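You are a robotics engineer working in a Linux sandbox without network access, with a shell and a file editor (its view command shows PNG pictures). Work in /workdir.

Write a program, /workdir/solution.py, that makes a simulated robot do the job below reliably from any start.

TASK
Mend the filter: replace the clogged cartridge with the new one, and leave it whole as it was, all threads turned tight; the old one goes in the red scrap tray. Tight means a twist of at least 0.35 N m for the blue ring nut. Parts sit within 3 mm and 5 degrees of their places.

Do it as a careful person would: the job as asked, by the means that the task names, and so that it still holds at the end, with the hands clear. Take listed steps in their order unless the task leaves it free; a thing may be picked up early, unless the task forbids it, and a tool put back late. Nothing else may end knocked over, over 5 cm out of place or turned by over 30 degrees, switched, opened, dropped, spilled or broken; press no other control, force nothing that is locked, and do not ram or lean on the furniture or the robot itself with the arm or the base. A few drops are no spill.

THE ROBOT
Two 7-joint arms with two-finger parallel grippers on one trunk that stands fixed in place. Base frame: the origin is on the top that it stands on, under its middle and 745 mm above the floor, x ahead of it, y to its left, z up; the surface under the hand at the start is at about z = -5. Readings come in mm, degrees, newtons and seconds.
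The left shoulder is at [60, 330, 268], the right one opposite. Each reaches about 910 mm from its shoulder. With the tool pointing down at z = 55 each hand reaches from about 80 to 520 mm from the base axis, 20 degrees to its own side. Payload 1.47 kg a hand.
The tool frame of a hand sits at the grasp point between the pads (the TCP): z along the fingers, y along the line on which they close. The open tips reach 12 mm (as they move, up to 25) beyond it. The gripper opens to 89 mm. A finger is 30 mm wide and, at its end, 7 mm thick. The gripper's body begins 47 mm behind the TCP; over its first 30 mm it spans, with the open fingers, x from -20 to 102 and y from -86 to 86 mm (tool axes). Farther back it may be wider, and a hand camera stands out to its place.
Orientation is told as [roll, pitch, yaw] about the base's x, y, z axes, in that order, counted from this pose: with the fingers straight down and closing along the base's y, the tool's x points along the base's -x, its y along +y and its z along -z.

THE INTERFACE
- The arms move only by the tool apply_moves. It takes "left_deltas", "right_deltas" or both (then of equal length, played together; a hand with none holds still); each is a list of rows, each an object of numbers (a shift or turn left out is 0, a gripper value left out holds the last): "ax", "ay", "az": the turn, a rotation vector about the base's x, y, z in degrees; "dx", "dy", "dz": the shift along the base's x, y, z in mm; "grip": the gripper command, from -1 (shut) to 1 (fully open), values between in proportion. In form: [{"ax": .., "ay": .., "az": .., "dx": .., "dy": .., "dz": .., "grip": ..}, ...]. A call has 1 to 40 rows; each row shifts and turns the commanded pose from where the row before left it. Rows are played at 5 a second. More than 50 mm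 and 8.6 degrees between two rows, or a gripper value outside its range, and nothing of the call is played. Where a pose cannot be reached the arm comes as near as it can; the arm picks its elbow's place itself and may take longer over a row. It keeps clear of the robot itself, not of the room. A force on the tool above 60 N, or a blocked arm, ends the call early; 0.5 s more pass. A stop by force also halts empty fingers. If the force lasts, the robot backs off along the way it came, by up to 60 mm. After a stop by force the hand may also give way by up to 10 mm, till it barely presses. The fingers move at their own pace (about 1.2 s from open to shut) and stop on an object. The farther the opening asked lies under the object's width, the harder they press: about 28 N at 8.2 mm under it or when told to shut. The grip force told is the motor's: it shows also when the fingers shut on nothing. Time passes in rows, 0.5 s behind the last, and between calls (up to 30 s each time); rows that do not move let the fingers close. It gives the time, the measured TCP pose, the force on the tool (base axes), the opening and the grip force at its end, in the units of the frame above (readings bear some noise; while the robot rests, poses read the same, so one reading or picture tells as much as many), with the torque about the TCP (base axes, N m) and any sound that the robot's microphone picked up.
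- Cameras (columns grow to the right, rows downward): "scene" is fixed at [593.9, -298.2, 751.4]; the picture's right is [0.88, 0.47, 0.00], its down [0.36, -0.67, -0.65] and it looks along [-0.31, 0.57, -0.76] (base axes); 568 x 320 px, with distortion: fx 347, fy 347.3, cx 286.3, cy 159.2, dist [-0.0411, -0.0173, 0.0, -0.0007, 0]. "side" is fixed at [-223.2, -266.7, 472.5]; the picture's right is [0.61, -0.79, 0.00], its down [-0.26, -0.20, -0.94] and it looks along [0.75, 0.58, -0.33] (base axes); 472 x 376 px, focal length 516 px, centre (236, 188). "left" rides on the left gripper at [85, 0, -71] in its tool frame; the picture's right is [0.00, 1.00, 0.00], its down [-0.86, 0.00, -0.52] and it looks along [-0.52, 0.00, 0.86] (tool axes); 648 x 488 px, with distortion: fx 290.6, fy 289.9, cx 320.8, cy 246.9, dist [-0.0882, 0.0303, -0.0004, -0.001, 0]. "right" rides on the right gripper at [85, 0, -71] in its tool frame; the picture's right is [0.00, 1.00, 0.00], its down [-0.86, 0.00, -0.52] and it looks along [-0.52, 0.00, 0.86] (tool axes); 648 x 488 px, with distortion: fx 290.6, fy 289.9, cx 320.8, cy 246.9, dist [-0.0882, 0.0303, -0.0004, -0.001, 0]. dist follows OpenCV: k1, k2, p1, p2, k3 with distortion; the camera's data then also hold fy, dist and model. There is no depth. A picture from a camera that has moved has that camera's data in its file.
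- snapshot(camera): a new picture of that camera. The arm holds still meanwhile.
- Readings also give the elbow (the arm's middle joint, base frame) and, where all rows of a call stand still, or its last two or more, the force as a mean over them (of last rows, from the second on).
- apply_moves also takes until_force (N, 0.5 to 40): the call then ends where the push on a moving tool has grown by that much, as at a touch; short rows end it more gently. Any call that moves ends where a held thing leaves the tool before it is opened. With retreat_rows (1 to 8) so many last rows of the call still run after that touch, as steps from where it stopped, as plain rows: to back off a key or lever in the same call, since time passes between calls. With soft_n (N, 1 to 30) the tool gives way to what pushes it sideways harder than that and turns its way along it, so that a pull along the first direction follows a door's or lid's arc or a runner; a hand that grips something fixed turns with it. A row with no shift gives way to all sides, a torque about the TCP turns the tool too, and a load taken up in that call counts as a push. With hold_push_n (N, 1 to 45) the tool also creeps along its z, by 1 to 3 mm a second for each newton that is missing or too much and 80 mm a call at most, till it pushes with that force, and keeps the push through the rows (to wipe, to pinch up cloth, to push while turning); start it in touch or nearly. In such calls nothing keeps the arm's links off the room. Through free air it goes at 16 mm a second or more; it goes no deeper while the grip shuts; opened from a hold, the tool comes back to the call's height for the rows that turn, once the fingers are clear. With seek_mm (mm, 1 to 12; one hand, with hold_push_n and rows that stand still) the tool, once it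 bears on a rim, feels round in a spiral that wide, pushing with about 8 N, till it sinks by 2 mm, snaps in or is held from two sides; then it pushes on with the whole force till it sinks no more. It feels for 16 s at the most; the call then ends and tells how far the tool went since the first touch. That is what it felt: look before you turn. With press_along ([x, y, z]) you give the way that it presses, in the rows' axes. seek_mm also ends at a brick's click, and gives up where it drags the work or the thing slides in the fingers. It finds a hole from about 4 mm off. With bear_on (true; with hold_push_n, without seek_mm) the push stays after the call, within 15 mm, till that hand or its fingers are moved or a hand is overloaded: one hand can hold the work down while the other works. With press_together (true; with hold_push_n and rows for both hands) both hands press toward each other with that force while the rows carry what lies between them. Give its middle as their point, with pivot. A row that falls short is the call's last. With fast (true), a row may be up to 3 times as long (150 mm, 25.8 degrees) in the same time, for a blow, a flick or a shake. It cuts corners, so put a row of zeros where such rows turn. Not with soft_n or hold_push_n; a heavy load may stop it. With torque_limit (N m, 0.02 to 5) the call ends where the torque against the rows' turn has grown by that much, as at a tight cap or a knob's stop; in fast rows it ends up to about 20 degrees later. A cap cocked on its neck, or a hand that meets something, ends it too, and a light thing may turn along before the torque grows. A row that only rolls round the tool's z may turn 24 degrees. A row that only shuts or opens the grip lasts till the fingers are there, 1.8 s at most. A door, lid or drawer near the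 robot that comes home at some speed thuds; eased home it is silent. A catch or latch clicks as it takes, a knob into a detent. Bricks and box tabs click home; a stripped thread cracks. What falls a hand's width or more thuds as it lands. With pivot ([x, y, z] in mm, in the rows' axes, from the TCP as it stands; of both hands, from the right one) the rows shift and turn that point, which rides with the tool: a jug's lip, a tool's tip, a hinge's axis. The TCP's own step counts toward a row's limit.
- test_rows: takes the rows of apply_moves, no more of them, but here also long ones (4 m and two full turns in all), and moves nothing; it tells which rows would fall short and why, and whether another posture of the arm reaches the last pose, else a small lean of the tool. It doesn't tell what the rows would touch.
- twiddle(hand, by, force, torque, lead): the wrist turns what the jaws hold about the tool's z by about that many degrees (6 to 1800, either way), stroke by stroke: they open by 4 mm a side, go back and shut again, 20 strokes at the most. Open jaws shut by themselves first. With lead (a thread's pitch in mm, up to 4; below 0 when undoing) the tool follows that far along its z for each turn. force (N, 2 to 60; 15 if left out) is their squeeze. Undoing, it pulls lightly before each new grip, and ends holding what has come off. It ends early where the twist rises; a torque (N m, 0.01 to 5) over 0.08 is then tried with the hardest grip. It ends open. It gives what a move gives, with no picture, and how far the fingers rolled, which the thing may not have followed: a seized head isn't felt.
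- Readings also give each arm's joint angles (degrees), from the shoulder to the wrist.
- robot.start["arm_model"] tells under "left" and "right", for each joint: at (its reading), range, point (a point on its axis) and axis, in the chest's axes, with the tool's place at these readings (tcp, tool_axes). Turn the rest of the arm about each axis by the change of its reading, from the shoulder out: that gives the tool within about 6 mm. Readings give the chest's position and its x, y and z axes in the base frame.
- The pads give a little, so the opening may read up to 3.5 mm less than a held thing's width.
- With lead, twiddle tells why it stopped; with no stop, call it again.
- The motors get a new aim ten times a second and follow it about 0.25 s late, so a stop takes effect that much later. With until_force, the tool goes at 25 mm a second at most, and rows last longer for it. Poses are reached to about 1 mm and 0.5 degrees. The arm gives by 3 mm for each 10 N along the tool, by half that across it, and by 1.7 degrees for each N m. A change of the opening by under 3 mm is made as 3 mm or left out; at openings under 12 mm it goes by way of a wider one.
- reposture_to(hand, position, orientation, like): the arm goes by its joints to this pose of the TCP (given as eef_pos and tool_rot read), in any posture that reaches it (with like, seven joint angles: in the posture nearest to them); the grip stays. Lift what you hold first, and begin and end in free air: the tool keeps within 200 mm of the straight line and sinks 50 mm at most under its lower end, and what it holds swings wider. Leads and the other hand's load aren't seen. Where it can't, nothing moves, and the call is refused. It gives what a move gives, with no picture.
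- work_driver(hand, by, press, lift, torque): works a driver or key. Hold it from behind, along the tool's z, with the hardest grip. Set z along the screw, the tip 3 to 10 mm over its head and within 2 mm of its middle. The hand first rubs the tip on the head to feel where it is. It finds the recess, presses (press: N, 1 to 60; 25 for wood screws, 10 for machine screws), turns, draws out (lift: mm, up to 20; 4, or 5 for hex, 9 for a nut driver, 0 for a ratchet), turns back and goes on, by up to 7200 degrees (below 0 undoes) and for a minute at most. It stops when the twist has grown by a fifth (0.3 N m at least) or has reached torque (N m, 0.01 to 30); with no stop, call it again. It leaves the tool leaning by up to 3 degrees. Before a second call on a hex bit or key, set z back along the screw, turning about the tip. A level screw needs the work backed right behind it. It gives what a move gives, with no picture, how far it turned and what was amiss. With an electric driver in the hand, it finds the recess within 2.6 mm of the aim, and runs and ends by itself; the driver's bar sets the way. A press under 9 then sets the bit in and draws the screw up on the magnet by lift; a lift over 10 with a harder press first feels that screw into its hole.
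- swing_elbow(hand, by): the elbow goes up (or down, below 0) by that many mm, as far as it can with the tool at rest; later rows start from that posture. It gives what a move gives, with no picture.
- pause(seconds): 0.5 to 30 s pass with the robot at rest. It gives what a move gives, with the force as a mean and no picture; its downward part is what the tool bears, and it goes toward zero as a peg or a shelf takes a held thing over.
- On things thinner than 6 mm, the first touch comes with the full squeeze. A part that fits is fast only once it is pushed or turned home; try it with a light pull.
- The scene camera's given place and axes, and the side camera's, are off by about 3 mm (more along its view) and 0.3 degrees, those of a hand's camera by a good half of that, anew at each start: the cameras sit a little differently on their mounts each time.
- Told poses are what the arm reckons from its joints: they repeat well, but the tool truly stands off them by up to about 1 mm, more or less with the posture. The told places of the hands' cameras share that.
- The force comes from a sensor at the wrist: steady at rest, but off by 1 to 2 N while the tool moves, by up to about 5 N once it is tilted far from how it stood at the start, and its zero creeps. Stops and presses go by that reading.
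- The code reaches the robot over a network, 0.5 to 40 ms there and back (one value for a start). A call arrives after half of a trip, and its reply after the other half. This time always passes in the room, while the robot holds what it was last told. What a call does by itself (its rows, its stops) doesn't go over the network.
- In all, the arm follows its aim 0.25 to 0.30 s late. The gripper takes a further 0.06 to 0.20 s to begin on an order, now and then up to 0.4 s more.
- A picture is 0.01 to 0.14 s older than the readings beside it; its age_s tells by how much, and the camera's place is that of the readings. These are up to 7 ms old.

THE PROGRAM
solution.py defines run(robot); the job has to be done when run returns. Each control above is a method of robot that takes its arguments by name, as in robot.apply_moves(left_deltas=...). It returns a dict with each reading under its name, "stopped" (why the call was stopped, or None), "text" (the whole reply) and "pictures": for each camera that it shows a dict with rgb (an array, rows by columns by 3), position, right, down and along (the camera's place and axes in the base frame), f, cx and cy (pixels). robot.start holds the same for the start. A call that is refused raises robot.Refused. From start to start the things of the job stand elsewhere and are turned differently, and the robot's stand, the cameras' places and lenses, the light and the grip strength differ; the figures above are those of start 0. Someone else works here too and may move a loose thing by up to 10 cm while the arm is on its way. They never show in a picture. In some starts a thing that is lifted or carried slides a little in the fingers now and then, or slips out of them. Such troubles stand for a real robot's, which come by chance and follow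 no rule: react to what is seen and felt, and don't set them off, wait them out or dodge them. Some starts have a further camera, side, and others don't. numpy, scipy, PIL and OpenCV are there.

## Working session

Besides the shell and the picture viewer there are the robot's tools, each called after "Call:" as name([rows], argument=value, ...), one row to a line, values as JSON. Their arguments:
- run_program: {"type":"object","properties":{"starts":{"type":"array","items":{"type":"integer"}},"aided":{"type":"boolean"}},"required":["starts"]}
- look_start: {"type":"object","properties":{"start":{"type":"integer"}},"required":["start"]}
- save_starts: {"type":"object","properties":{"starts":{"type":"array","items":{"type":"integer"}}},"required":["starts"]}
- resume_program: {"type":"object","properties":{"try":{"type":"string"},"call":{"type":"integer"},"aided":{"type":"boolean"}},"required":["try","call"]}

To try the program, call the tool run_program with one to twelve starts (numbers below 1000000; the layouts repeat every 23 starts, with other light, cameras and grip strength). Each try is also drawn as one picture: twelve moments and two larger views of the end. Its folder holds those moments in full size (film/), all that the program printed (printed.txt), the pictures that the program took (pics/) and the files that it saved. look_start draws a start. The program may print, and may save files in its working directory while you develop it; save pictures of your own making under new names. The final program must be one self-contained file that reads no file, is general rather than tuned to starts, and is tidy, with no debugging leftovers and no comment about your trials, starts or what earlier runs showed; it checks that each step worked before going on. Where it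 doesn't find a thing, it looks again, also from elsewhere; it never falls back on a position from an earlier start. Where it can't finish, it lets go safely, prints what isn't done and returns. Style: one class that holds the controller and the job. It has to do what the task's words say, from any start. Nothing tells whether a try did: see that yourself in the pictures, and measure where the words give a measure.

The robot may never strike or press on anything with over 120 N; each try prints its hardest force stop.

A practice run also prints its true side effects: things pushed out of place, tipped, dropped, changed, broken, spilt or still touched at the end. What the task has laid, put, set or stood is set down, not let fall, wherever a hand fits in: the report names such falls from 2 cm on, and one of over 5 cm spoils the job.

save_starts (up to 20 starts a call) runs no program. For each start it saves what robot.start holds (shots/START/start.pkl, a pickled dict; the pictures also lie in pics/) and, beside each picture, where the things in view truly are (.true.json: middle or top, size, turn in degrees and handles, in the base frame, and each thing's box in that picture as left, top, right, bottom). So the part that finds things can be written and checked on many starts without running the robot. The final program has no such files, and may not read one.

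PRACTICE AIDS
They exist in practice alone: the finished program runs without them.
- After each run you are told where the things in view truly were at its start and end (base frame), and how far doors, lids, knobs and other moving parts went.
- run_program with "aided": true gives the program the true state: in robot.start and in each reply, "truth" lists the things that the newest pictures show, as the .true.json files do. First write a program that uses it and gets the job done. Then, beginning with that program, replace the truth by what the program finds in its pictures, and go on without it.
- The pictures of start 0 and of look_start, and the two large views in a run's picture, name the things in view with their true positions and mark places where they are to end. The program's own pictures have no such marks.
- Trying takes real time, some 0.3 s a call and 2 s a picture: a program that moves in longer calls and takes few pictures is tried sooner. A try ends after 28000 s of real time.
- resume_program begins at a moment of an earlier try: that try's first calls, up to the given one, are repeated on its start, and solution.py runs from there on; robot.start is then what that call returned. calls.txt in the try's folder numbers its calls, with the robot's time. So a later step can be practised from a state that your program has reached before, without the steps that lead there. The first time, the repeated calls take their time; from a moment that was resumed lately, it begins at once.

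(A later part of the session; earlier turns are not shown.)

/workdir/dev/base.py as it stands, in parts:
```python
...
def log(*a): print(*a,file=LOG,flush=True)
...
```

Call:
run_program(starts=[0,5,11,12,13,15,19,21], aided=true)

```text
start 0: the program ran to its end; ended at 346 s after 183 calls; force stops 0; side effects: none; picture: runs/010_start0/film.png
truly, at the start (base frame, mm): new cartridge middle [411.0, -5.0, 54.0], turned -106.0 degrees; white filter dome middle [436.0, 144.0, 133.0], turned -105.0 degrees; blue ring nut middle [436.0, 144.0, 114.0], turned -105.0 degrees; clogged cartridge middle [436.0, 144.0, 84.0], turned -105.0 degrees; filter scrap top [429.0, 340.0, -1.0], turned -98.0 degrees; spares tray middle [411.0, -5.0, 3.0], turned -106.0 degrees; limescale filter leaflet middle [617.0, 66.0, 127.0], turned -103.0 degrees; limescale filter middle [436.0, 144.0, 54.0], turned -105.0 degrees; red scrap tray middle [429.0, 340.0, 10.0], turned -98.0 degrees; yellow t-shirt middle [537.0, -233.0, 30.0], its own corners (two of the hem, then the upper outer ends) [[461.0, -209.0, -4.0], [539.0, -210.0, -4.0], [529.0, -333.0, -4.0], [497.0, -148.0, -2.0]], the middle of its top edge [613.0, -308.0, -4.0], 17% lying open
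truly, at the end (base frame, mm): new cartridge middle [496.0, 39.0, 12.0], turned -14.0 degrees; black seal disc middle [439.0, 141.0, 122.0], turned -115.0 degrees; white filter dome middle [437.0, 144.0, 138.0], turned -103.0 degrees; blue ring nut middle [306.0, 156.0, 5.0], turned 58.0 degrees; clogged cartridge middle [429.0, 341.0, 54.0], turned -77.0 degrees; filter scrap top [429.0, 340.0, -1.0], turned -98.0 degrees; limescale filter leaflet middle [617.0, 66.0, 127.0], turned -103.0 degrees; limescale filter middle [436.0, 144.0, 54.0], turned -105.0 degrees; spares tray middle [409.0, -8.0, 3.0], turned -106.0 degrees; red scrap tray middle [429.0, 340.0, 10.0], turned -98.0 degrees
532.3657567501068

start 5: the program ran to its end; ended at 559 s after 183 calls; force stops 0; side effects: none; picture: runs/010_start5/film.png
truly, at the start (base frame, mm): new cartridge middle [436.0, -186.0, 50.0], turned -98.0 degrees; white filter dome middle [428.0, 11.0, 127.0], turned -93.0 degrees; blue ring nut middle [428.0, 11.0, 109.0], turned -93.0 degrees; clogged cartridge middle [428.0, 11.0, 79.0], turned -93.0 degrees; filter scrap top [367.0, 201.0, -4.0], turned -79.0 degrees; red scrap tray middle [367.0, 201.0, 6.0], turned -79.0 degrees; limescale filter middle [428.0, 11.0, 50.0], turned -93.0 degrees; spares tray middle [436.0, -186.0, 0.0], turned -98.0 degrees; limescale filter leaflet middle [625.0, -13.0, 125.0], turned -94.0 degrees
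truly, at the end (base frame, mm): new cartridge middle [517.0, 87.0, 9.0], turned -172.0 degrees; black seal disc middle [233.0, -56.0, 1.0], turned -110.0 degrees; white filter dome middle [430.0, 6.0, 123.0], turned 54.0 degrees; blue ring nut middle [429.0, 5.0, 109.0], turned -63.0 degrees; clogged cartridge middle [368.0, 203.0, 50.0], turned -79.0 degrees; filter scrap top [367.0, 201.0, -4.0], turned -79.0 degrees; limescale filter middle [429.0, 5.0, 50.0], turned 53.0 degrees; limescale filter leaflet middle [626.0, -13.0, 125.0], turned -94.0 degrees; spares tray middle [436.0, -186.0, 0.0], turned -98.0 degrees; red scrap tray middle [367.0, 201.0, 6.0], turned -79.0 degrees; yellow t-shirt middle [603.0, -339.0, 28.0], its own corners (two of the hem, then the upper outer ends) [[523.0, -330.0, -6.0], [600.0, -316.0, -6.0], [615.0, -438.0, -7.0], [547.0, -263.0, -5.0]], the middle of its top edge [692.0, -396.0, -6.0], 17% lying open
833.1777613162994

start 11: the program ran to its end; ended at 565 s after 183 calls; force stops 0; side effects: none; picture: runs/010_start11/film.png
truly, at the start (base frame, mm): new cartridge middle [291.0, -105.0, 51.0], turned -137.0 degrees; white filter dome middle [397.0, 62.0, 125.0], turned -122.0 degrees; blue ring nut middle [397.0, 62.0, 108.0], turned -122.0 degrees; clogged cartridge middle [397.0, 62.0, 79.0], turned -122.0 degrees; filter scrap top [441.0, 282.0, -2.0], turned -106.0 degrees; red scrap tray middle [441.0, 282.0, 9.0], turned -106.0 degrees; limescale filter middle [397.0, 62.0, 51.0], turned -122.0 degrees; limescale filter leaflet middle [568.0, -32.0, 127.0], turned -121.0 degrees; spares tray middle [291.0, -105.0, 2.0], turned -137.0 degrees
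truly, at the end (base frame, mm): new cartridge middle [394.0, 68.0, 80.0], turned -89.0 degrees; white filter dome middle [392.0, 68.0, 125.0], turned -94.0 degrees; blue ring nut middle [393.0, 68.0, 108.0], turned 32.0 degrees; clogged cartridge middle [442.0, 282.0, 51.0], turned -86.0 degrees; filter scrap top [441.0, 282.0, -2.0], turned -106.0 degrees; limescale filter middle [393.0, 68.0, 51.0], turned -94.0 degrees; limescale filter leaflet middle [568.0, -32.0, 127.0], turned -121.0 degrees; spares tray middle [291.0, -105.0, 2.0], turned -137.0 degrees; red scrap tray middle [441.0, 282.0, 9.0], turned -106.0 degrees; yellow t-shirt middle [380.0, -329.0, 30.0], its own corners (two of the hem, then the upper outer ends) [[314.0, -282.0, -4.0], [388.0, -307.0, -4.0], [342.0, -421.0, -4.0], [368.0, -235.0, -3.0]], the middle of its top edge [430.0, -423.0, -4.0], 17% lying open
949.5881745815277

start 12: the program ran to its end; ended at 440 s after 183 calls; force stops 0; side effects: none; picture: runs/010_start12/film.png
truly, at the start (base frame, mm): new cartridge middle [211.0, 96.0, 53.0], turned -154.0 degrees; white filter dome middle [362.0, 193.0, 129.0], turned -146.0 degrees; blue ring nut middle [362.0, 193.0, 111.0], turned -146.0 degrees; clogged cartridge middle [362.0, 193.0, 82.0], turned -146.0 degrees; filter scrap top [483.0, 359.0, 0.0], turned -159.0 degrees; limescale filter leaflet middle [443.0, 27.0, 129.0], turned -146.0 degrees; limescale filter middle [362.0, 193.0, 53.0], turned -146.0 degrees; spares tray middle [211.0, 96.0, 4.0], turned -154.0 degrees; red scrap tray middle [483.0, 359.0, 10.0], turned -159.0 degrees; yellow t-shirt middle [190.0, -158.0, 32.0], its own corners (two of the hem, then the upper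 outer ends) [[149.0, -89.0, -2.0], [206.0, -142.0, -2.0], [118.0, -227.0, -3.0], [216.0, -67.0, -1.0]], the middle of its top edge [198.0, -264.0, -2.0], 17% lying open
truly, at the end (base frame, mm): new cartridge middle [359.0, 100.0, 13.0], turned 124.0 degrees; black seal disc middle [316.0, 222.0, 17.0], turned -65.0 degrees; white filter dome middle [366.0, 192.0, 125.0], turned -149.0 degrees; blue ring nut middle [365.0, 191.0, 111.0], turned -45.0 degrees; clogged cartridge middle [483.0, 360.0, 53.0], turned -118.0 degrees; filter scrap top [483.0, 359.0, 0.0], turned -159.0 degrees; limescale filter middle [365.0, 191.0, 53.0], turned -152.0 degrees; limescale filter leaflet middle [444.0, 26.0, 129.0], turned -146.0 degrees; spares tray middle [211.0, 96.0, 4.0], turned -154.0 degrees; red scrap tray middle [483.0, 359.0, 10.0], turned -159.0 degrees; yellow t-shirt middle [190.0, -158.0, 32.0], its own corners (two of the hem, then the upper outer ends) [[149.0, -89.0, -2.0], [206.0, -142.0, -2.0], [118.0, -227.0, -3.0], [216.0, -67.0, -1.0]], the middle of its top edge [198.0, -264.0, -2.0], 17% lying open
661.7077457904816

start 13: the program crashed; ended at 167 s after 36 calls; force stops 0; side effects: filter dome is still touched; picture: runs/010_start13/film.png
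truly, at the start (base frame, mm): new cartridge middle [327.0, 71.0, 59.0], turned -90.0 degrees; white filter dome middle [341.0, 227.0, 141.0], turned -90.0 degrees; blue ring nut middle [341.0, 227.0, 122.0], turned -90.0 degrees; clogged cartridge middle [341.0, 227.0, 90.0], turned -90.0 degrees; filter scrap top [265.0, 429.0, 1.0], turned -94.0 degrees; spares tray middle [327.0, 71.0, 6.0], turned -90.0 degrees; limescale filter leaflet middle [527.0, 253.0, 130.0], turned -92.0 degrees; limescale filter middle [341.0, 227.0, 59.0], turned -90.0 degrees; yellow t-shirt middle [537.0, -112.0, 33.0], its own corners (two of the hem, then the upper outer ends) [[457.0, -108.0, -1.0], [532.0, -89.0, -1.0], [555.0, -210.0, -1.0], [476.0, -40.0, 0.0]], the middle of its top edge [629.0, -164.0, -1.0], 17% lying open; red scrap tray middle [265.0, 429.0, 12.0], turned -94.0 degrees; teal beach shorts middle [522.0, 648.0, 31.0], its own corners (two of the hem, then the upper outer ends) [[477.0, 659.0, -1.0], [486.0, 529.0, -1.0], [591.0, 531.0, 3.0], [615.0, 679.0, 0.0]], the middle of its top edge [543.0, 573.0, -1.0], 18% lying open
truly, at the end (base frame, mm): new cartridge middle [327.0, 71.0, 59.0], turned -90.0 degrees; black seal disc middle [341.0, 226.0, 130.0], turned -90.0 degrees; white filter dome middle [341.0, 226.0, 198.0], turned -90.0 degrees; blue ring nut middle [189.0, 158.0, 9.0], turned -123.0 degrees; clogged cartridge middle [341.0, 226.0, 90.0], turned -90.0 degrees; filter scrap top [265.0, 429.0, 1.0], turned -94.0 degrees; limescale filter middle [341.0, 227.0, 59.0], turned -90.0 degrees; limescale filter leaflet middle [527.0, 253.0, 130.0], turned -92.0 degrees; spares tray middle [327.0, 71.0, 6.0], turned -90.0 degrees; red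 scrap tray middle [265.0, 429.0, 12.0], turned -94.0 degrees; yellow t-shirt middle [537.0, -112.0, 33.0], its own corners (two of the hem, then the upper outer ends) [[457.0, -108.0, -1.0], [532.0, -89.0, -1.0], [555.0, -210.0, -1.0], [476.0, -40.0, 0.0]], the middle of its top edge [629.0, -164.0, -1.0], 17% lying open
Traceback (most recent call last):
  File "solution.py", line 82, in run
    try: job(robot,b,T,C,xy,look)
         ~~~^^^^^^^^^^^^^^^^^^^^^
  File "solution.py", line 125, in job
    park(DOME,z0+8*s+24.5)
    ~~~~^^^^^^^^^^^^^^^^^^
  File "solution.py", line 115, in park
    p=spots[n]
      ~~~~~^^^
KeyError: 'white filter dome'

start 15: the program crashed; ended at 201 s after 64 calls; force stops 0; side effects: filter old is still touched; filter seal is still touched; picture: runs/010_start15/film.png
truly, at the start (base frame, mm): new cartridge middle [120.0, 114.0, 55.0], turned -152.0 degrees; white filter dome middle [281.0, 226.0, 133.0], turned -138.0 degrees; blue ring nut middle [281.0, 226.0, 115.0], turned -138.0 degrees; clogged cartridge middle [281.0, 226.0, 85.0], turned -138.0 degrees; filter scrap top [397.0, 411.0, 1.0], turned -143.0 degrees; red scrap tray middle [397.0, 411.0, 12.0], turned -143.0 degrees; limescale filter leaflet middle [386.0, 77.0, 130.0], turned -139.0 degrees; teal beach shorts middle [718.0, 368.0, 31.0], its own corners (two of the hem, then the upper outer ends) [[696.0, 409.0, -1.0], [605.0, 316.0, -1.0], [675.0, 238.0, 3.0], [803.0, 318.0, 0.0]], the middle of its top edge [675.0, 302.0, -1.0], 18% lying open; limescale filter middle [281.0, 226.0, 55.0], turned -138.0 degrees
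truly, at the end (base frame, mm): new cartridge middle [120.0, 114.0, 55.0], turned -152.0 degrees; black seal disc middle [339.0, 130.0, 459.0], turned -44.0 degrees; white filter dome middle [350.0, 566.0, 13.0], turned -75.0 degrees; blue ring nut middle [239.0, 437.0, 8.0], turned -80.0 degrees; clogged cartridge middle [465.0, -219.0, 362.0], turned -85.0 degrees; filter scrap top [397.0, 411.0, 1.0], turned -143.0 degrees; limescale filter leaflet middle [386.0, 77.0, 130.0], turned -139.0 degrees
Traceback (most recent call last):
  File "solution.py", line 82, in run
    try: job(robot,b,T,C,xy,look)
         ~~~^^^^^^^^^^^^^^^^^^^^^
  File "solution.py", line 139, in job
    park(SEAL,z0+5*s+25.5)
    ~~~~^^^^^^^^^^^^^^^^^^
  File "solution.py", line 115, in park
    p=spots[n]
      ~~~~~^^^
KeyError: 'black seal disc'

start 19: the program ran to its end; ended at 361 s after 183 calls; force stops 0; side effects: none; picture: runs/010_start19/film.png
truly, at the start (base frame, mm): new cartridge middle [358.0, 21.0, 58.0], turned -86.0 degrees; white filter dome middle [383.0, 180.0, 139.0], turned -97.0 degrees; blue ring nut middle [383.0, 180.0, 120.0], turned -97.0 degrees; clogged cartridge middle [383.0, 180.0, 89.0], turned -97.0 degrees; filter scrap top [328.0, 393.0, 2.0], turned -83.0 degrees; red scrap tray middle [328.0, 393.0, 13.0], turned -83.0 degrees; limescale filter leaflet middle [566.0, 153.0, 131.0], turned -94.0 degrees; teal beach shorts middle [619.0, 574.0, 31.0], its own corners (two of the hem, then the upper outer ends) [[575.0, 590.0, -1.0], [567.0, 461.0, -1.0], [671.0, 448.0, 4.0], [715.0, 592.0, 0.0]], the middle of its top edge [629.0, 497.0, -1.0], 18% lying open; spares tray middle [358.0, 21.0, 6.0], turned -86.0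 degrees; limescale filter middle [383.0, 180.0, 58.0], turned -97.0 degrees; yellow t-shirt middle [533.0, -182.0, 33.0], its own corners (two of the hem, then the upper outer ends) [[454.0, -167.0, 0.0], [531.0, -158.0, -1.0], [537.0, -281.0, -1.0], [482.0, -102.0, 1.0]], the middle of its top edge [617.0, -246.0, -1.0], 17% lying open
truly, at the end (base frame, mm): 
567.9365746974945

start 21: the program ran to its end; ended at 336 s after 179 calls; force stops 2, the hardest at 71 N; side effects: filter new on the floor; lime filter was pushed out of place; picture: runs/010_start21/film.png
truly, at the start (base frame, mm): new cartridge middle [280.0, 10.0, 63.0], turned -135.0 degrees; white filter dome middle [431.0, 104.0, 148.0], turned -146.0 degrees; blue ring nut middle [431.0, 104.0, 128.0], turned -146.0 degrees; clogged cartridge middle [431.0, 104.0, 95.0], turned -146.0 degrees; filter scrap top [571.0, 274.0, 3.0], turned -160.0 degrees; limescale filter leaflet middle [558.0, -35.0, 132.0], turned -144.0 degrees; spares tray middle [280.0, 10.0, 8.0], turned -135.0 degrees; limescale filter middle [431.0, 104.0, 63.0], turned -146.0 degrees; red scrap tray middle [571.0, 274.0, 14.0], turned -160.0 degrees; yellow t-shirt middle [260.0, -248.0, 34.0], its own corners (two of the hem, then the upper outer ends) [[218.0, -179.0, 1.0], [276.0, -231.0, 0.0], [188.0, -317.0, 0.0], [286.0, -157.0, 2.0]], the middle of its top edge [268.0, -353.0, 0.0], 17% lying open
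truly, at the end (base frame, mm): new cartridge middle [434.0, 746.0, -722.0], turned -131.0 degrees; black seal disc middle [269.0, 165.0, 136.0], turned -75.0 degrees; white filter dome middle [269.0, 165.0, 148.0], turned -139.0 degrees; blue ring nut middle [146.0, 256.0, 10.0], turned 25.0 degrees; clogged cartridge middle [268.0, 164.0, 95.0], turned 6.0 degrees; filter scrap top [571.0, 274.0, 3.0], turned -160.0 degrees; yellow t-shirt middle [260.0, -248.0, 34.0], its own corners (two of the hem, then the upper outer ends) [[218.0, -179.0, 1.0], [276.0, -231.0, 0.0], [188.0, -317.0, 0.0], [286.0, -157.0, 2.0]], the middle of its top edge [268.0, -353.0, 0.0], 17% lying open
529.2859008312225
```

```bash
cd /workdir; cat > dev/ll.sh <<'E'
# ll.sh run from_regex nlines part_regex
awk -v a="$2" -v p="$4" '$0~a{f=1} f{ if ($0 ~ /^      /) {if ($0~p) print} else print}' runs/$1/log.txt | sed 's/ T \[[^]]*, \([^],]*\)\]/ Tz \1/; s/ j7 [-0-9.]*//; s/ cmd \[[^]]*\]//; s/\[[0-9.]*, [0-9.]*, [0-9.]*\] \(-\?[0-9.]* [0-9]* \[\)/\1/; s/\.0\b//g' | cut -c1-150 | head -$3
E
for s in 0 5 12; do echo S$s; bash dev/ll.sh 010_start$s "^grip new" 12 "new|limescale"; done; echo S21;  bash dev/ll.sh 010_start21 "^grip seal on" 14 "seal|clog"
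```

```text
S0
grip new t 243.6 [410.9, -4.6, 113.4] [0.1, 0.2, 46.3] F [-0.03, 0.28, -0.63] Tz 0.01 gap 13.9 27.9 
aim new t 248.5 [446.5, 166.7, 272.6] [0.2, 0, 63.7] F [-0.17, 0.67, -1.43] Tz 0 gap 13.9 27.8 
      new cartridge [446, 167, 213] -88 0 [158, 268]
      limescale filter [436, 144, 54] -105 0 [-5, 113]
off [ -0.5   0.3 -59.6]
trim t 251.4 [436, 143.5, 232.9] [-0.1, 0.3, 63.7] F [-0.3, 0.26, -1.21] Tz 0 gap 13.9 28 
trim t 252.6 [436, 143.3, 231.6] [-0.1, 0.3, 63.7] F [-0.14, 0.14, -1.19] Tz -0.01 gap 13.9 27.9 
hover new t 252.6 [436, 143.3, 231.6] [-0.1, 0.3, 63.7] F [-0.14, 0.14, -1.19] Tz -0.01 gap 13.9 27.9 
      new cartridge [436, 144, 172] -88 0 [117, 227]
      limescale filter [436, 144, 54] -105 0 [-5, 113]
down t 254.3 [437.1, 143.8, 221.3] [-0.2, 0.3, 63.7] F [1, -0.7, -2.1] Tz 0 gap 13.9 27.7 ["stopped in row 6 (left hand): the force on the tool change
left to go 77.69999999999999
S5
grip new t 249.8 [435.2, -185.8, 108.6] [-0.2, -0.1, 35.9] F [-0.17, 0.21, -0.26] Tz 0 gap 13.5 28 
aim new t 255.3 [443, 30.5, 266.1] [-0.3, 0, 48.8] F [-0.08, 0.81, -0.53] Tz -0.01 gap 13.5 28.6 
      new cartridge [444, 31, 208] -85 0 [154, 262]
      limescale filter [428, 11, 50] -93 0 [-8, 108]
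off [  1.    0.5 -58.1]
trim t 258.2 [427.3, 10.9, 225.1] [-0.3, 0, 48.8] F [-0.01, 0.25, -0.38] Tz 0 gap 13.5 27.7 
trim t 259.4 [428.1, 10.2, 224.2] [-0.3, 0, 48.8] F [0.07, 0.19, -0.42] Tz 0 gap 13.5 28 
hover new t 259.4 [428.1, 10.2, 224.2] [-0.3, 0, 48.8] F [0.07, 0.19, -0.42] Tz 0 gap 13.5 28 
      new cartridge [429, 10, 166] -85 0 [112, 220]
      limescale filter [428, 11, 50] -93 0 [-8, 108]
down t 261 [427.6, 10.5, 215.2] [-0.2, 0.1, 48.8] F [-0.2, 0.2, 0.1] Tz -0.01 gap 13.5 27.2 ["stopped in row 5 (left hand): the force on the tool chan
left to go 77.57272727272724
S12
grip new t 249.5 [210.7, 95.7, 111.2] [0, -0.1, 32.9] F [-0.81, -0.25, 0.73] Tz 0.02 gap 13.3 27.1 
aim new t 254.6 [371.5, 215.7, 266.1] [-0.2, -0.2, 65.7] F [-0.35, 0.3, -0.01] Tz 0.01 gap 13.3 28.1 
      new cartridge [372, 216, 208] -122 0 [155, 261]
      limescale filter [362, 193, 53] -146 0 [-4, 110]
off [  0.5   0.3 -58.1]
trim t 257.5 [361.9, 192.4, 225.5] [-0.2, -0.1, 65.6] F [-0.33, -0.48, 0.01] Tz 0.01 gap 13.3 28.1 
trim t 258.7 [362.2, 193.4, 225.1] [-0.2, -0.1, 65.6] F [-0.35, -0.14, 0.2] Tz 0.01 gap 13.3 27.7 
hover new t 258.7 [362.2, 193.4, 225.1] [-0.2, -0.1, 65.6] F [-0.35, -0.14, 0.2] Tz 0.01 gap 13.3 27.7 
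      new cartridge [362, 194, 167] -122 0 [114, 220]
      limescale filter [362, 193, 53] -146 0 [-4, 110]
down t 260.4 [362.3, 193.2, 214.6] [-0.3, -0.1, 65.6] F [0.9, -0.8, -1.7] Tz 0.02 gap 13.3 26.9 ["stopped in row 6 (left hand): the force on the tool 
left to go 74.44545454545451
S21
grip seal on filter t 154.2 [269.3, 162.8, 160] [-0.3, 0, 51.3] F [0.15, 0.06, 4.22] Tz 0.01 gap 35.1 27.1 ['stops so far: 1, the hardest at 71 N']
held seal+old t 159.1 [267.9, 163.5, 267.1] [-0.2, -0.1, 51.3] F [0.1, 0, -0.2] Tz -0.01 gap 35.1 28.1 ['stops so far: 1, the hardest at 71 N']
      clogged cartridge [267, 164, 95] -1 1 [36, 155]
      black seal disc [268, 163, 136] -81 0 [126, 146]
at H t 164.6 [339.3, 130.2, 419.4] [-0.1, 0.1, 159.8] F [0.15, 0, 0.11] Tz -0.01 gap 35.1 27.1 ['stops so far: 1, the hardest at 71 N']
      clogged cartridge [267, 164, 95] -1 1 [36, 155]
      black seal disc [268, 163, 136] -81 0 [126, 146]
[32.9, -45.1, 14.3, 164.3, 138.7, 42.9, -135.9]
R pre t 170.4 [339.2, 130.3, 419.4] [-0.1, 0.1, 159.8] F [0, 0, 0.1] Tz -0.02 gap 35.1 26.8 ['stops so far: 1, the hardest at 71 N']
      clogged cartridge [267, 164, 95] -1 1 [36, 155]
      black seal disc [268, 163, 136] -81 0 [126, 146]
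slide t 172.2 [340.1, 129.7, 351.8] [-35.5, 89.8, -145.3] F [0.1, 0.5, 0.2] Tz -0.04 gap 88.8 0.1 ['stops so far: 1, the hardest at 71 N']
R t 174.5 [340.3, 130.3, 351.8] [8.3, 90, -101.2] F [0.24, 0.53, 0.23] Tz -0.04 gap 0 20.3 ['stops so far: 1, the hardest at 71 N']
pull t 176.5 [339.3, 129.9, 439.5] [-0.4, -0.3, 160.3] F [-0.21, -0.1, 0.14] Tz -0.01 gap 35.1 26.9 ['stops so far: 1, the hardest at 71 N']
```

```bash
cd /workdir; grep -A2 "^down" runs/010_start0/log.txt | grep "^down" | tail -4 | cut -c150-330; echo; for s in 11 19; do echo S$s; bash dev/ll.sh 010_start$s "^hover new" 200 "zzz" | grep "^down\|^left to\|^push\|^twiddle \|^check" | cut -c1-170; done; echo S21; bash dev/ll.sh 010_start21 "^grip nut" 14 "limescale filter \[|dome"; python3 - <<'E'
import pickle,cv2,numpy as np
ims=[]
for st,tags in ((0,['survey','far filter','calib','empty housing','aim new','hover new']),(21,['held nut','far dome on filter','near dome on filter','held dome','far seal on filter','near seal on filter'])):
    S=pickle.load(open(f'runs/010_start{st}/shots.pkl','rb'))
    for t in tags:
        x=[q for q in S if q['tag']==t][0]; im=cv2.imdecode(x['pic']['rgb'],1); cv2.putText(im,f'{st} {t}',(5,20),0,0.7,(0,0,255),2); ims.append(cv2.resize(im,None,fx=.72,fy=.72,interpolation=cv2.INTER_AREA))
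cv2.imwrite('v.png',np.vstack([np.hstack(ims[i:i+4]) for i in (0,4,8)]))
E
```

```text
 0.3, 63.7] ["stopped in row 6 (left hand): the force on the tool changed by as much as was asked; the commanded pose now lies on the row's line, as far along as th"]
0.1, 63.4] ["stopped in row 3 (left hand): the force on the tool changed by as much as was asked; the commanded pose now lies on the row's line, as far along as th"]
 0.0, 63.6] ["stopped in row 7 (left hand): the force on the tool changed by as much as was asked; the commanded pose now lies on the row's line, as far along as th"]
0, 63.7] 

S11
down t 275.2 [397.5, 62, 200.8] [-0.1, 0.3, 51.6] F [0.2, -0.8, -4.6] Tz 0.03 gap 13.2 27.8 ["stopped in row 8 (left hand): the force on the tool chan
left to go 65.11818181818181
down t 299.4 [397.7, 61.7, 138.6] [0.3, -0.2, 51.5] F [-0.1, -0.1, 0.9] Tz 0.01 gap 21.4 28.2 ["stopped in row 12 (left hand): the force on the tool c
left to go -0.8000000000000114
push t 301.1 [398.1, 61.2, 138.1] [-0.2, 0.1, 51.6] F [-0.3, -0.1, 0.7] Tz 0.01 gap 21.4 28.1 ["stopped in row 4 (left hand): the force on the tool ch
left to go -1.3000000000000114
down t 322.5 [397.2, 62.5, 142.8] [0, 0, 51.2] F [-0.6, -0.1, 0.7] Tz 0 gap 30.4 28 ["stopped in row 10 (left hand): the force on the tool changed by 
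left to go 0.6181818181818244
down t 346 [396.7, 61.4, 129] [0.2, -0.3, 51.5] F [-0.4, -0.4, 0.8] Tz 0 gap 49.2 27.5 ["stopped in row 15 (left hand): the force on the tool changed 
left to go 6.909090909090921
twiddle t 410.5 [397.3, 61.7, 123.8] [-0.3, -0.9, -8.6] F [-0.24, -0.16, 0.19] Tz 0.01 gap 73.6 0 ['fingers rolled: 960', 'strokes: 6']
twiddle t 477.2 [396.8, 60.9, 116] [-0.7, 0, -8.7] F [-0.38, 0.03, -0.82] Tz 0.01 gap 73.9 0.2 ['fingers rolled: 900', 'strokes: 6']
twiddle t 552.5 [394.4, 65.4, 114.1] [0.2, 0.9, 114.4] F [-0.2, -0.15, -0.68] Tz 0 gap 75.6 0.1 ['fingers rolled: 559', 'strokes: 8']
check t 557.1 [395.8, 66.1, 114.6] [-0.2, 0.3, 140.6] F [1.79, 1.54, 1.48] Tz -0.01 gap 50.2 27.5 
check t 558.3 [394.9, 65.3, 114.8] [0, 0.2, 138.9] F [1.36, 0.45, 2.02] Tz 0.08 gap 50.2 27.5 
check t 559.4 [394.6, 64.9, 114.7] [0.1, 0.2, 137.7] F [-0.4, -0.18, 2.82] Tz 0.28 gap 50.2 27.5 
check t 560.6 [393.8, 65.3, 114.6] [0.1, 0.1, 136] F [-1.66, -0.77, 3.29] Tz 0.19 gap 50.2 27.3 
check t 561.7 [394.1, 65.6, 114.5] [0.1, 0, 134.6] F [-2.13, -0.6, 2.2] Tz 0.47 gap 50.2 28.2 
check t 562.9 [394.9, 65.9, 114.5] [0, -0.1, 132.9] F [-1.5, -0.3, 0.54] Tz 0.35 gap 50.2 28 
S19
down t 248.3 [382.7, 180.2, 228.3] [0, 0.1, 65.3] F [0.7, -0.3, -0.2] Tz -0.01 gap 14.1 28.1 ["stopped in row 5 (left hand): the force on the tool cha
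left to go 80.52727272727272
down t 272.2 [380.1, 180.3, 174.1] [0.3, -0.4, 65] F [1, 7.2, 0.1] Tz -0.02 gap 23.7 28.3 ["stopped in row 5 (left hand): the force on the tool change
left to go 24.900000000000006
push t 274.2 [381.2, 181.7, 168.6] [0.4, -0.4, 64.9] F [-0.6, 7.8, 1.4] Tz -0.05 gap 23.7 28 ["stopped in row 7 (left hand): the force on the tool cha
left to go 19.400000000000006
push t 275.7 [381.4, 183, 168] [0.7, -0.5, 64.7] F [-0.9, 8.6, 3] Tz -0.06 gap 23.7 27.9 ["stopped in row 5 (left hand): the force on the tool changed
left to go 18.80000000000001
push t 277 [382.1, 185.2, 167.2] [0.5, -0.4, 64.8] F [-0.3, 8.1, 1.5] Tz -0.04 gap 23.7 27.6 ["stopped in row 4 (left hand): the force on the tool cha
left to go 18
push t 278.5 [382.9, 188.4, 165.9] [0.8, -0.6, 64.6] F [-0.4, 8.2, 1.2] Tz -0.05 gap 23.7 27.6 ["stopped in row 5 (left hand): the force on the tool c
left to go 16.700000000000017
push t 279.9 [384.1, 191.4, 164.1] [1.2, -0.8, 64.5] F [-0.5, 8.3, 0.7] Tz -0.04 gap 23 28.1 ["stopped in row 4 (left hand): the force on the tool cha
left to go 14.900000000000006
down t 301.3 [396.8, 164.7, 185.7] [-0.4, 0.4, 65.4] F [-4.3, -0.3, 2.2] Tz -0.05 gap 32.3 28.1 ["stopped in row 3 (left hand): the force on the tool 
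left to go 28.527272727272717
down t 328.4 [504.7, 168.7, 318.1] [0.2, -0.1, 64.7] F [0.2, 0, -0.4] Tz 0 gap 53.1 27.5 
left to go -5.336363636363615
twiddle t 348.4 [504.7, 168.2, 314.9] [0, -0.1, -175] F [-0.05, 0.01, -0.17] Tz -0.02 gap 0 20.4 ['heard: thud', 'fingers rolled: 60', 'strokes: 1', '
check t 351.7 [504.8, 168.4, 314.7] [0, -0.1, 153.7] F [-0.09, -0.06, -0.22] Tz -0.01 gap 0 20.8 
check t 352.9 [504.8, 168.4, 314.6] [0, -0.1, 152.2] F [0.05, -0.26, -0.19] Tz -0.01 gap 0 20.9 
check t 354.1 [504.8, 168.4, 314.6] [0, -0.1, 150.4] F [-0.02, -0.27, -0.06] Tz 0 gap 0 21.2 
check t 355.2 [504.8, 168.4, 314.5] [0, -0.1, 149.2] F [-0.1, -0.3, -0.2] Tz 0 gap 0 20.8 
check t 356.4 [504.7, 168.5, 314.6] [0, -0.1, 147.5] F [0, -0.34, -0.05] Tz -0.01 gap 0 20.5 
check t 357.5 [504.7, 168.5, 314.6] [0, -0.1, 146.2] F [-0.07, -0.27, -0.04] Tz -0.01 gap 0 20.6 
S21
grip nut t 24.4 [431.4, 103.1, 140.7] [0, 0.1, 58.5] F [1.55, -1.55, 0.11] Tz 0.03 gap 58.1 27.4 
twiddle t 99.3 [431.8, 104, 146.3] [-0.2, -0.2, -61.4] F [-0.02, 0.03, 0.15] Tz -0.01 gap 72.2 0.1 ['fingers rolled: -961', 'strokes: 7']
twiddle t 117.2 [432.3, 104.2, 152.1] [0, -0.2, -61.6] F [0.1, 0, -0.1] Tz 0 gap 57.7 27.4 ['fingers rolled: -180', 'strokes: 2', 'stopped: it has com
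held nut t 119.9 [432.1, 104.2, 207.8] [0, -0.2, -61.6] F [0.2, 0, -0.2] Tz -0.01 gap 57.7 27.1 awk: warning: escape sequence `\[' treated as plain `['
awk: cmd. line:1: (FILENAME=runs/010_start21/log.txt FNR=38) fatal: invalid regexp: unbalanced [: /limescale filter [|dome/
```

View /workdir/v.png

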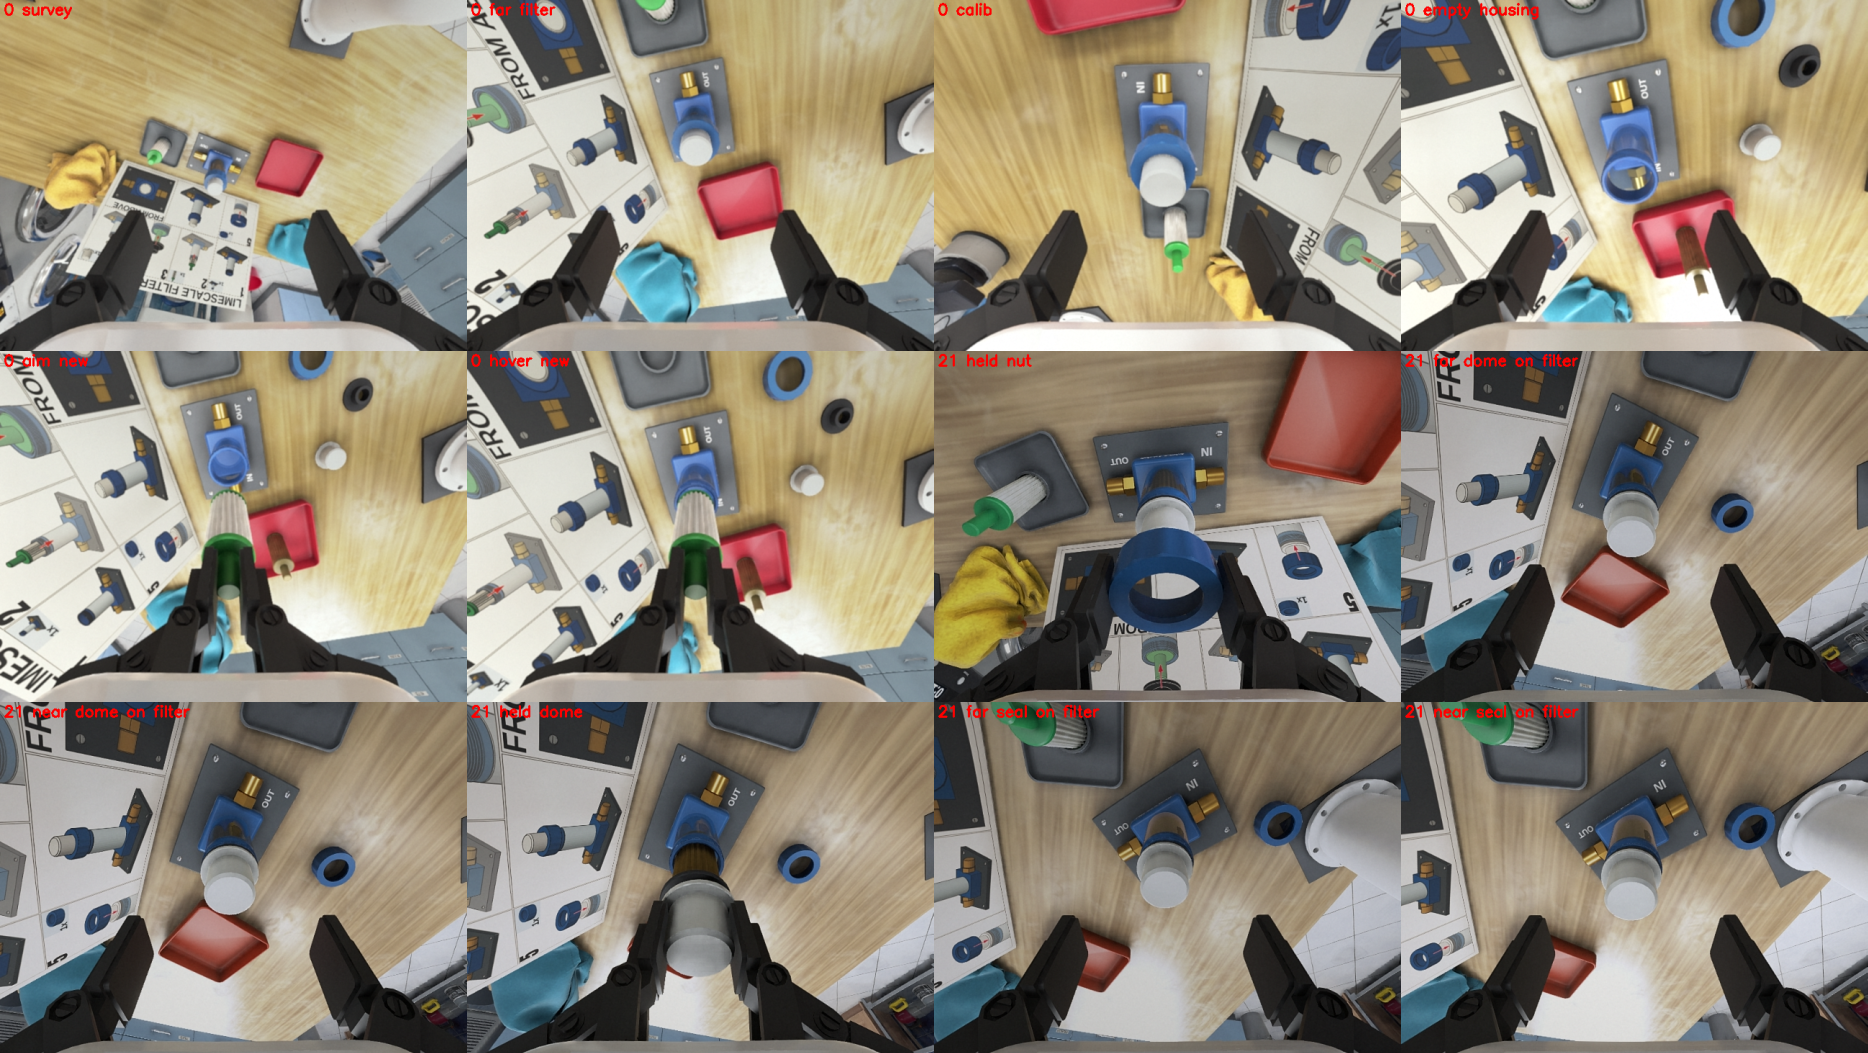

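```bash
cd /workdir; ls; ls runs | tail -40; cat dev/base.py
```

```text
dev
m_scene.png
m_side.png
pics
runs
shots
solution.py
start0
summ.py
v.png
v_right.png
v_side.png
003_start0
004_start0
005_start0
006_start0
006_start14
006_start21
007_start0
007_start14
007_start21
008_start0
009_start0
010_start0
010_start11
010_start12
010_start13
010_start15
010_start19
010_start21
010_start5
import numpy as np, cv2, pickle, time
from scipy.spatial.transform import Rotation as Rot
def rot(rpy): return Rot.from_euler('xyz',rpy,degrees=True)
LOG=open('log.txt','w')
def log(*a): print(*a,file=LOG,flush=True)
def tips(gap): return 12+np.sqrt(55**2-(35.465-(89-gap)/2)**2)-42.04
class B:
    def __init__(s,robot):
        s.r=robot; s.last=robot.start; s.truth={}
        s.note(robot.start)
        s.yaw={h:s.last[h+'_tool_rot'][2] for h in ('left','right')}
        s.cmd={}
        for h in s.yaw: s.sync(h)
    def sync(s,h='left'):
        rpy=list(s.last[h+'_tool_rot']); y=s.yaw[h]
        rpy[2]=y+(rpy[2]-y+180)%360-180
        s.cmd[h]=np.array(list(s.last[h+'_eef_pos'])+rpy); s.yaw[h]=rpy[2]
    def note(s,r):
        if 'left_eef_pos' in r: s.last=r
        t=r.get('truth')
        if t:
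            for x in t: s.truth[x['name']]=x
        return r
    def show(s,tag,h='left'):
        r=s.last
        log(tag,'t',r['time'],r[h+'_eef_pos'],r[h+'_tool_rot'],'F',r.get(h+'_mean force',r[h+'_wrist_force']),'T',r[h+'_torque'],'gap',r[h+'_finger_gap'],r[h+'_grasp_force'],'j7',r[h+'_joint angles'][6],'cmd',np.round(s.cmd[h],1).tolist(), s.extra())
    def extra(s):
        return [l[:150] for l in s.last['text'].split('\n') if not l.startswith(('left_','right_','chest','time')) and 'joints allow' not in l] or ''
    def parts(s,*keys):
        for n,t in s.truth.items():
            if 'leaflet' in n or 'shirt' in n or 'scrap' in n or 'shorts' in n: continue
            if keys and not any(k in n for k in keys): continue
            log('     ',n,t.get('centre'),t.get('size'),t.get('yaw'),t.get('tilt'),t.get('foot_top_z'))
    def pos(s,h='left'): return np.array(s.last[h+'_eef_pos'])
    def go(s,p=None,yaw=None,h='left',grip=None,step=30,astep=15,hold=0,rp=(0,0),dz=0,**kw):
        c0=s.cmd[h]; c1=c0.copy()
        if p is not None: c1[:3]=p
        c1[2]+=dz
        c1[3:5]=rp
        if yaw is not None: c1[5]=yaw
        d=c1-c0
        if np.abs(d[:5]).max()>1e-6 and np.linalg.norm(d[:3])>3 or np.abs(d[3:5]).max()>1e-6: astep=min(astep,8)
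        n=int(max(1,np.ceil(np.linalg.norm(d[:3])/step),np.ceil(np.linalg.norm(d[3:])/astep)))
        rows=[]
        for i in range(n):
            rv=(rot((c0+d*(i+1)/n)[3:])*rot((c0+d*i/n)[3:]).inv()).as_rotvec(degrees=True)
            rows.append(dict(dx=d[0]/n,dy=d[1]/n,dz=d[2]/n,ax=rv[0],ay=rv[1],az=rv[2]))
        if grip is not None: rows[0]['grip']=float(np.clip(grip/89*2-1,-1,1))
        rows+=[{} for _ in range(hold)]
        s.cmd[h]=c1; k=0
        while rows:
            r=s.note(s.r.apply_moves(**{h+'_deltas':rows[:40]},**kw)); rows=rows[40:]
            if r['stopped']: break
        s.yaw[h]=c1[5] if not r['stopped'] else (c0[5]+c1[5])/2
        if r['stopped'] or 'hold_push_n' in kw or 'soft_n' in kw: s.sync(h)
        return r
    def rows(s,rows,h='left',**kw): return s.note(s.r.apply_moves(**{h+'_deltas':rows},**kw))
    def grip(s,gap,h='left'):
        return s.rows([dict(grip=float(np.clip(gap/89*2-1,-1,1)))],h)
    def snap(s,c='left'): return s.note(s.r.snapshot(camera=c))

    def dirof(s,p): return np.degrees(np.arctan2(p[1]-330,p[0]-60))
    def repost(s,p,j7):
        d=s.dirof(p); yaw=d+180+j7
        r=s.note(s.r.reposture_to(hand='left',position=[float(x) for x in p],orientation=[0,0,float((yaw+180)%360-180)],like=[-d,-15,0,70,0,85,j7]))
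        s.cmd['left']=np.array(list(p)+[0,0,yaw],float); s.yaw['left']=yaw
        log('repost',r['left_joint angles'],r['left_elbow'])
    def resync(s):
        r=s.last; j=r['left_joint angles']
        s.yaw['left']=s.dirof(s.pos())+180+j[6]; s.sync()
```

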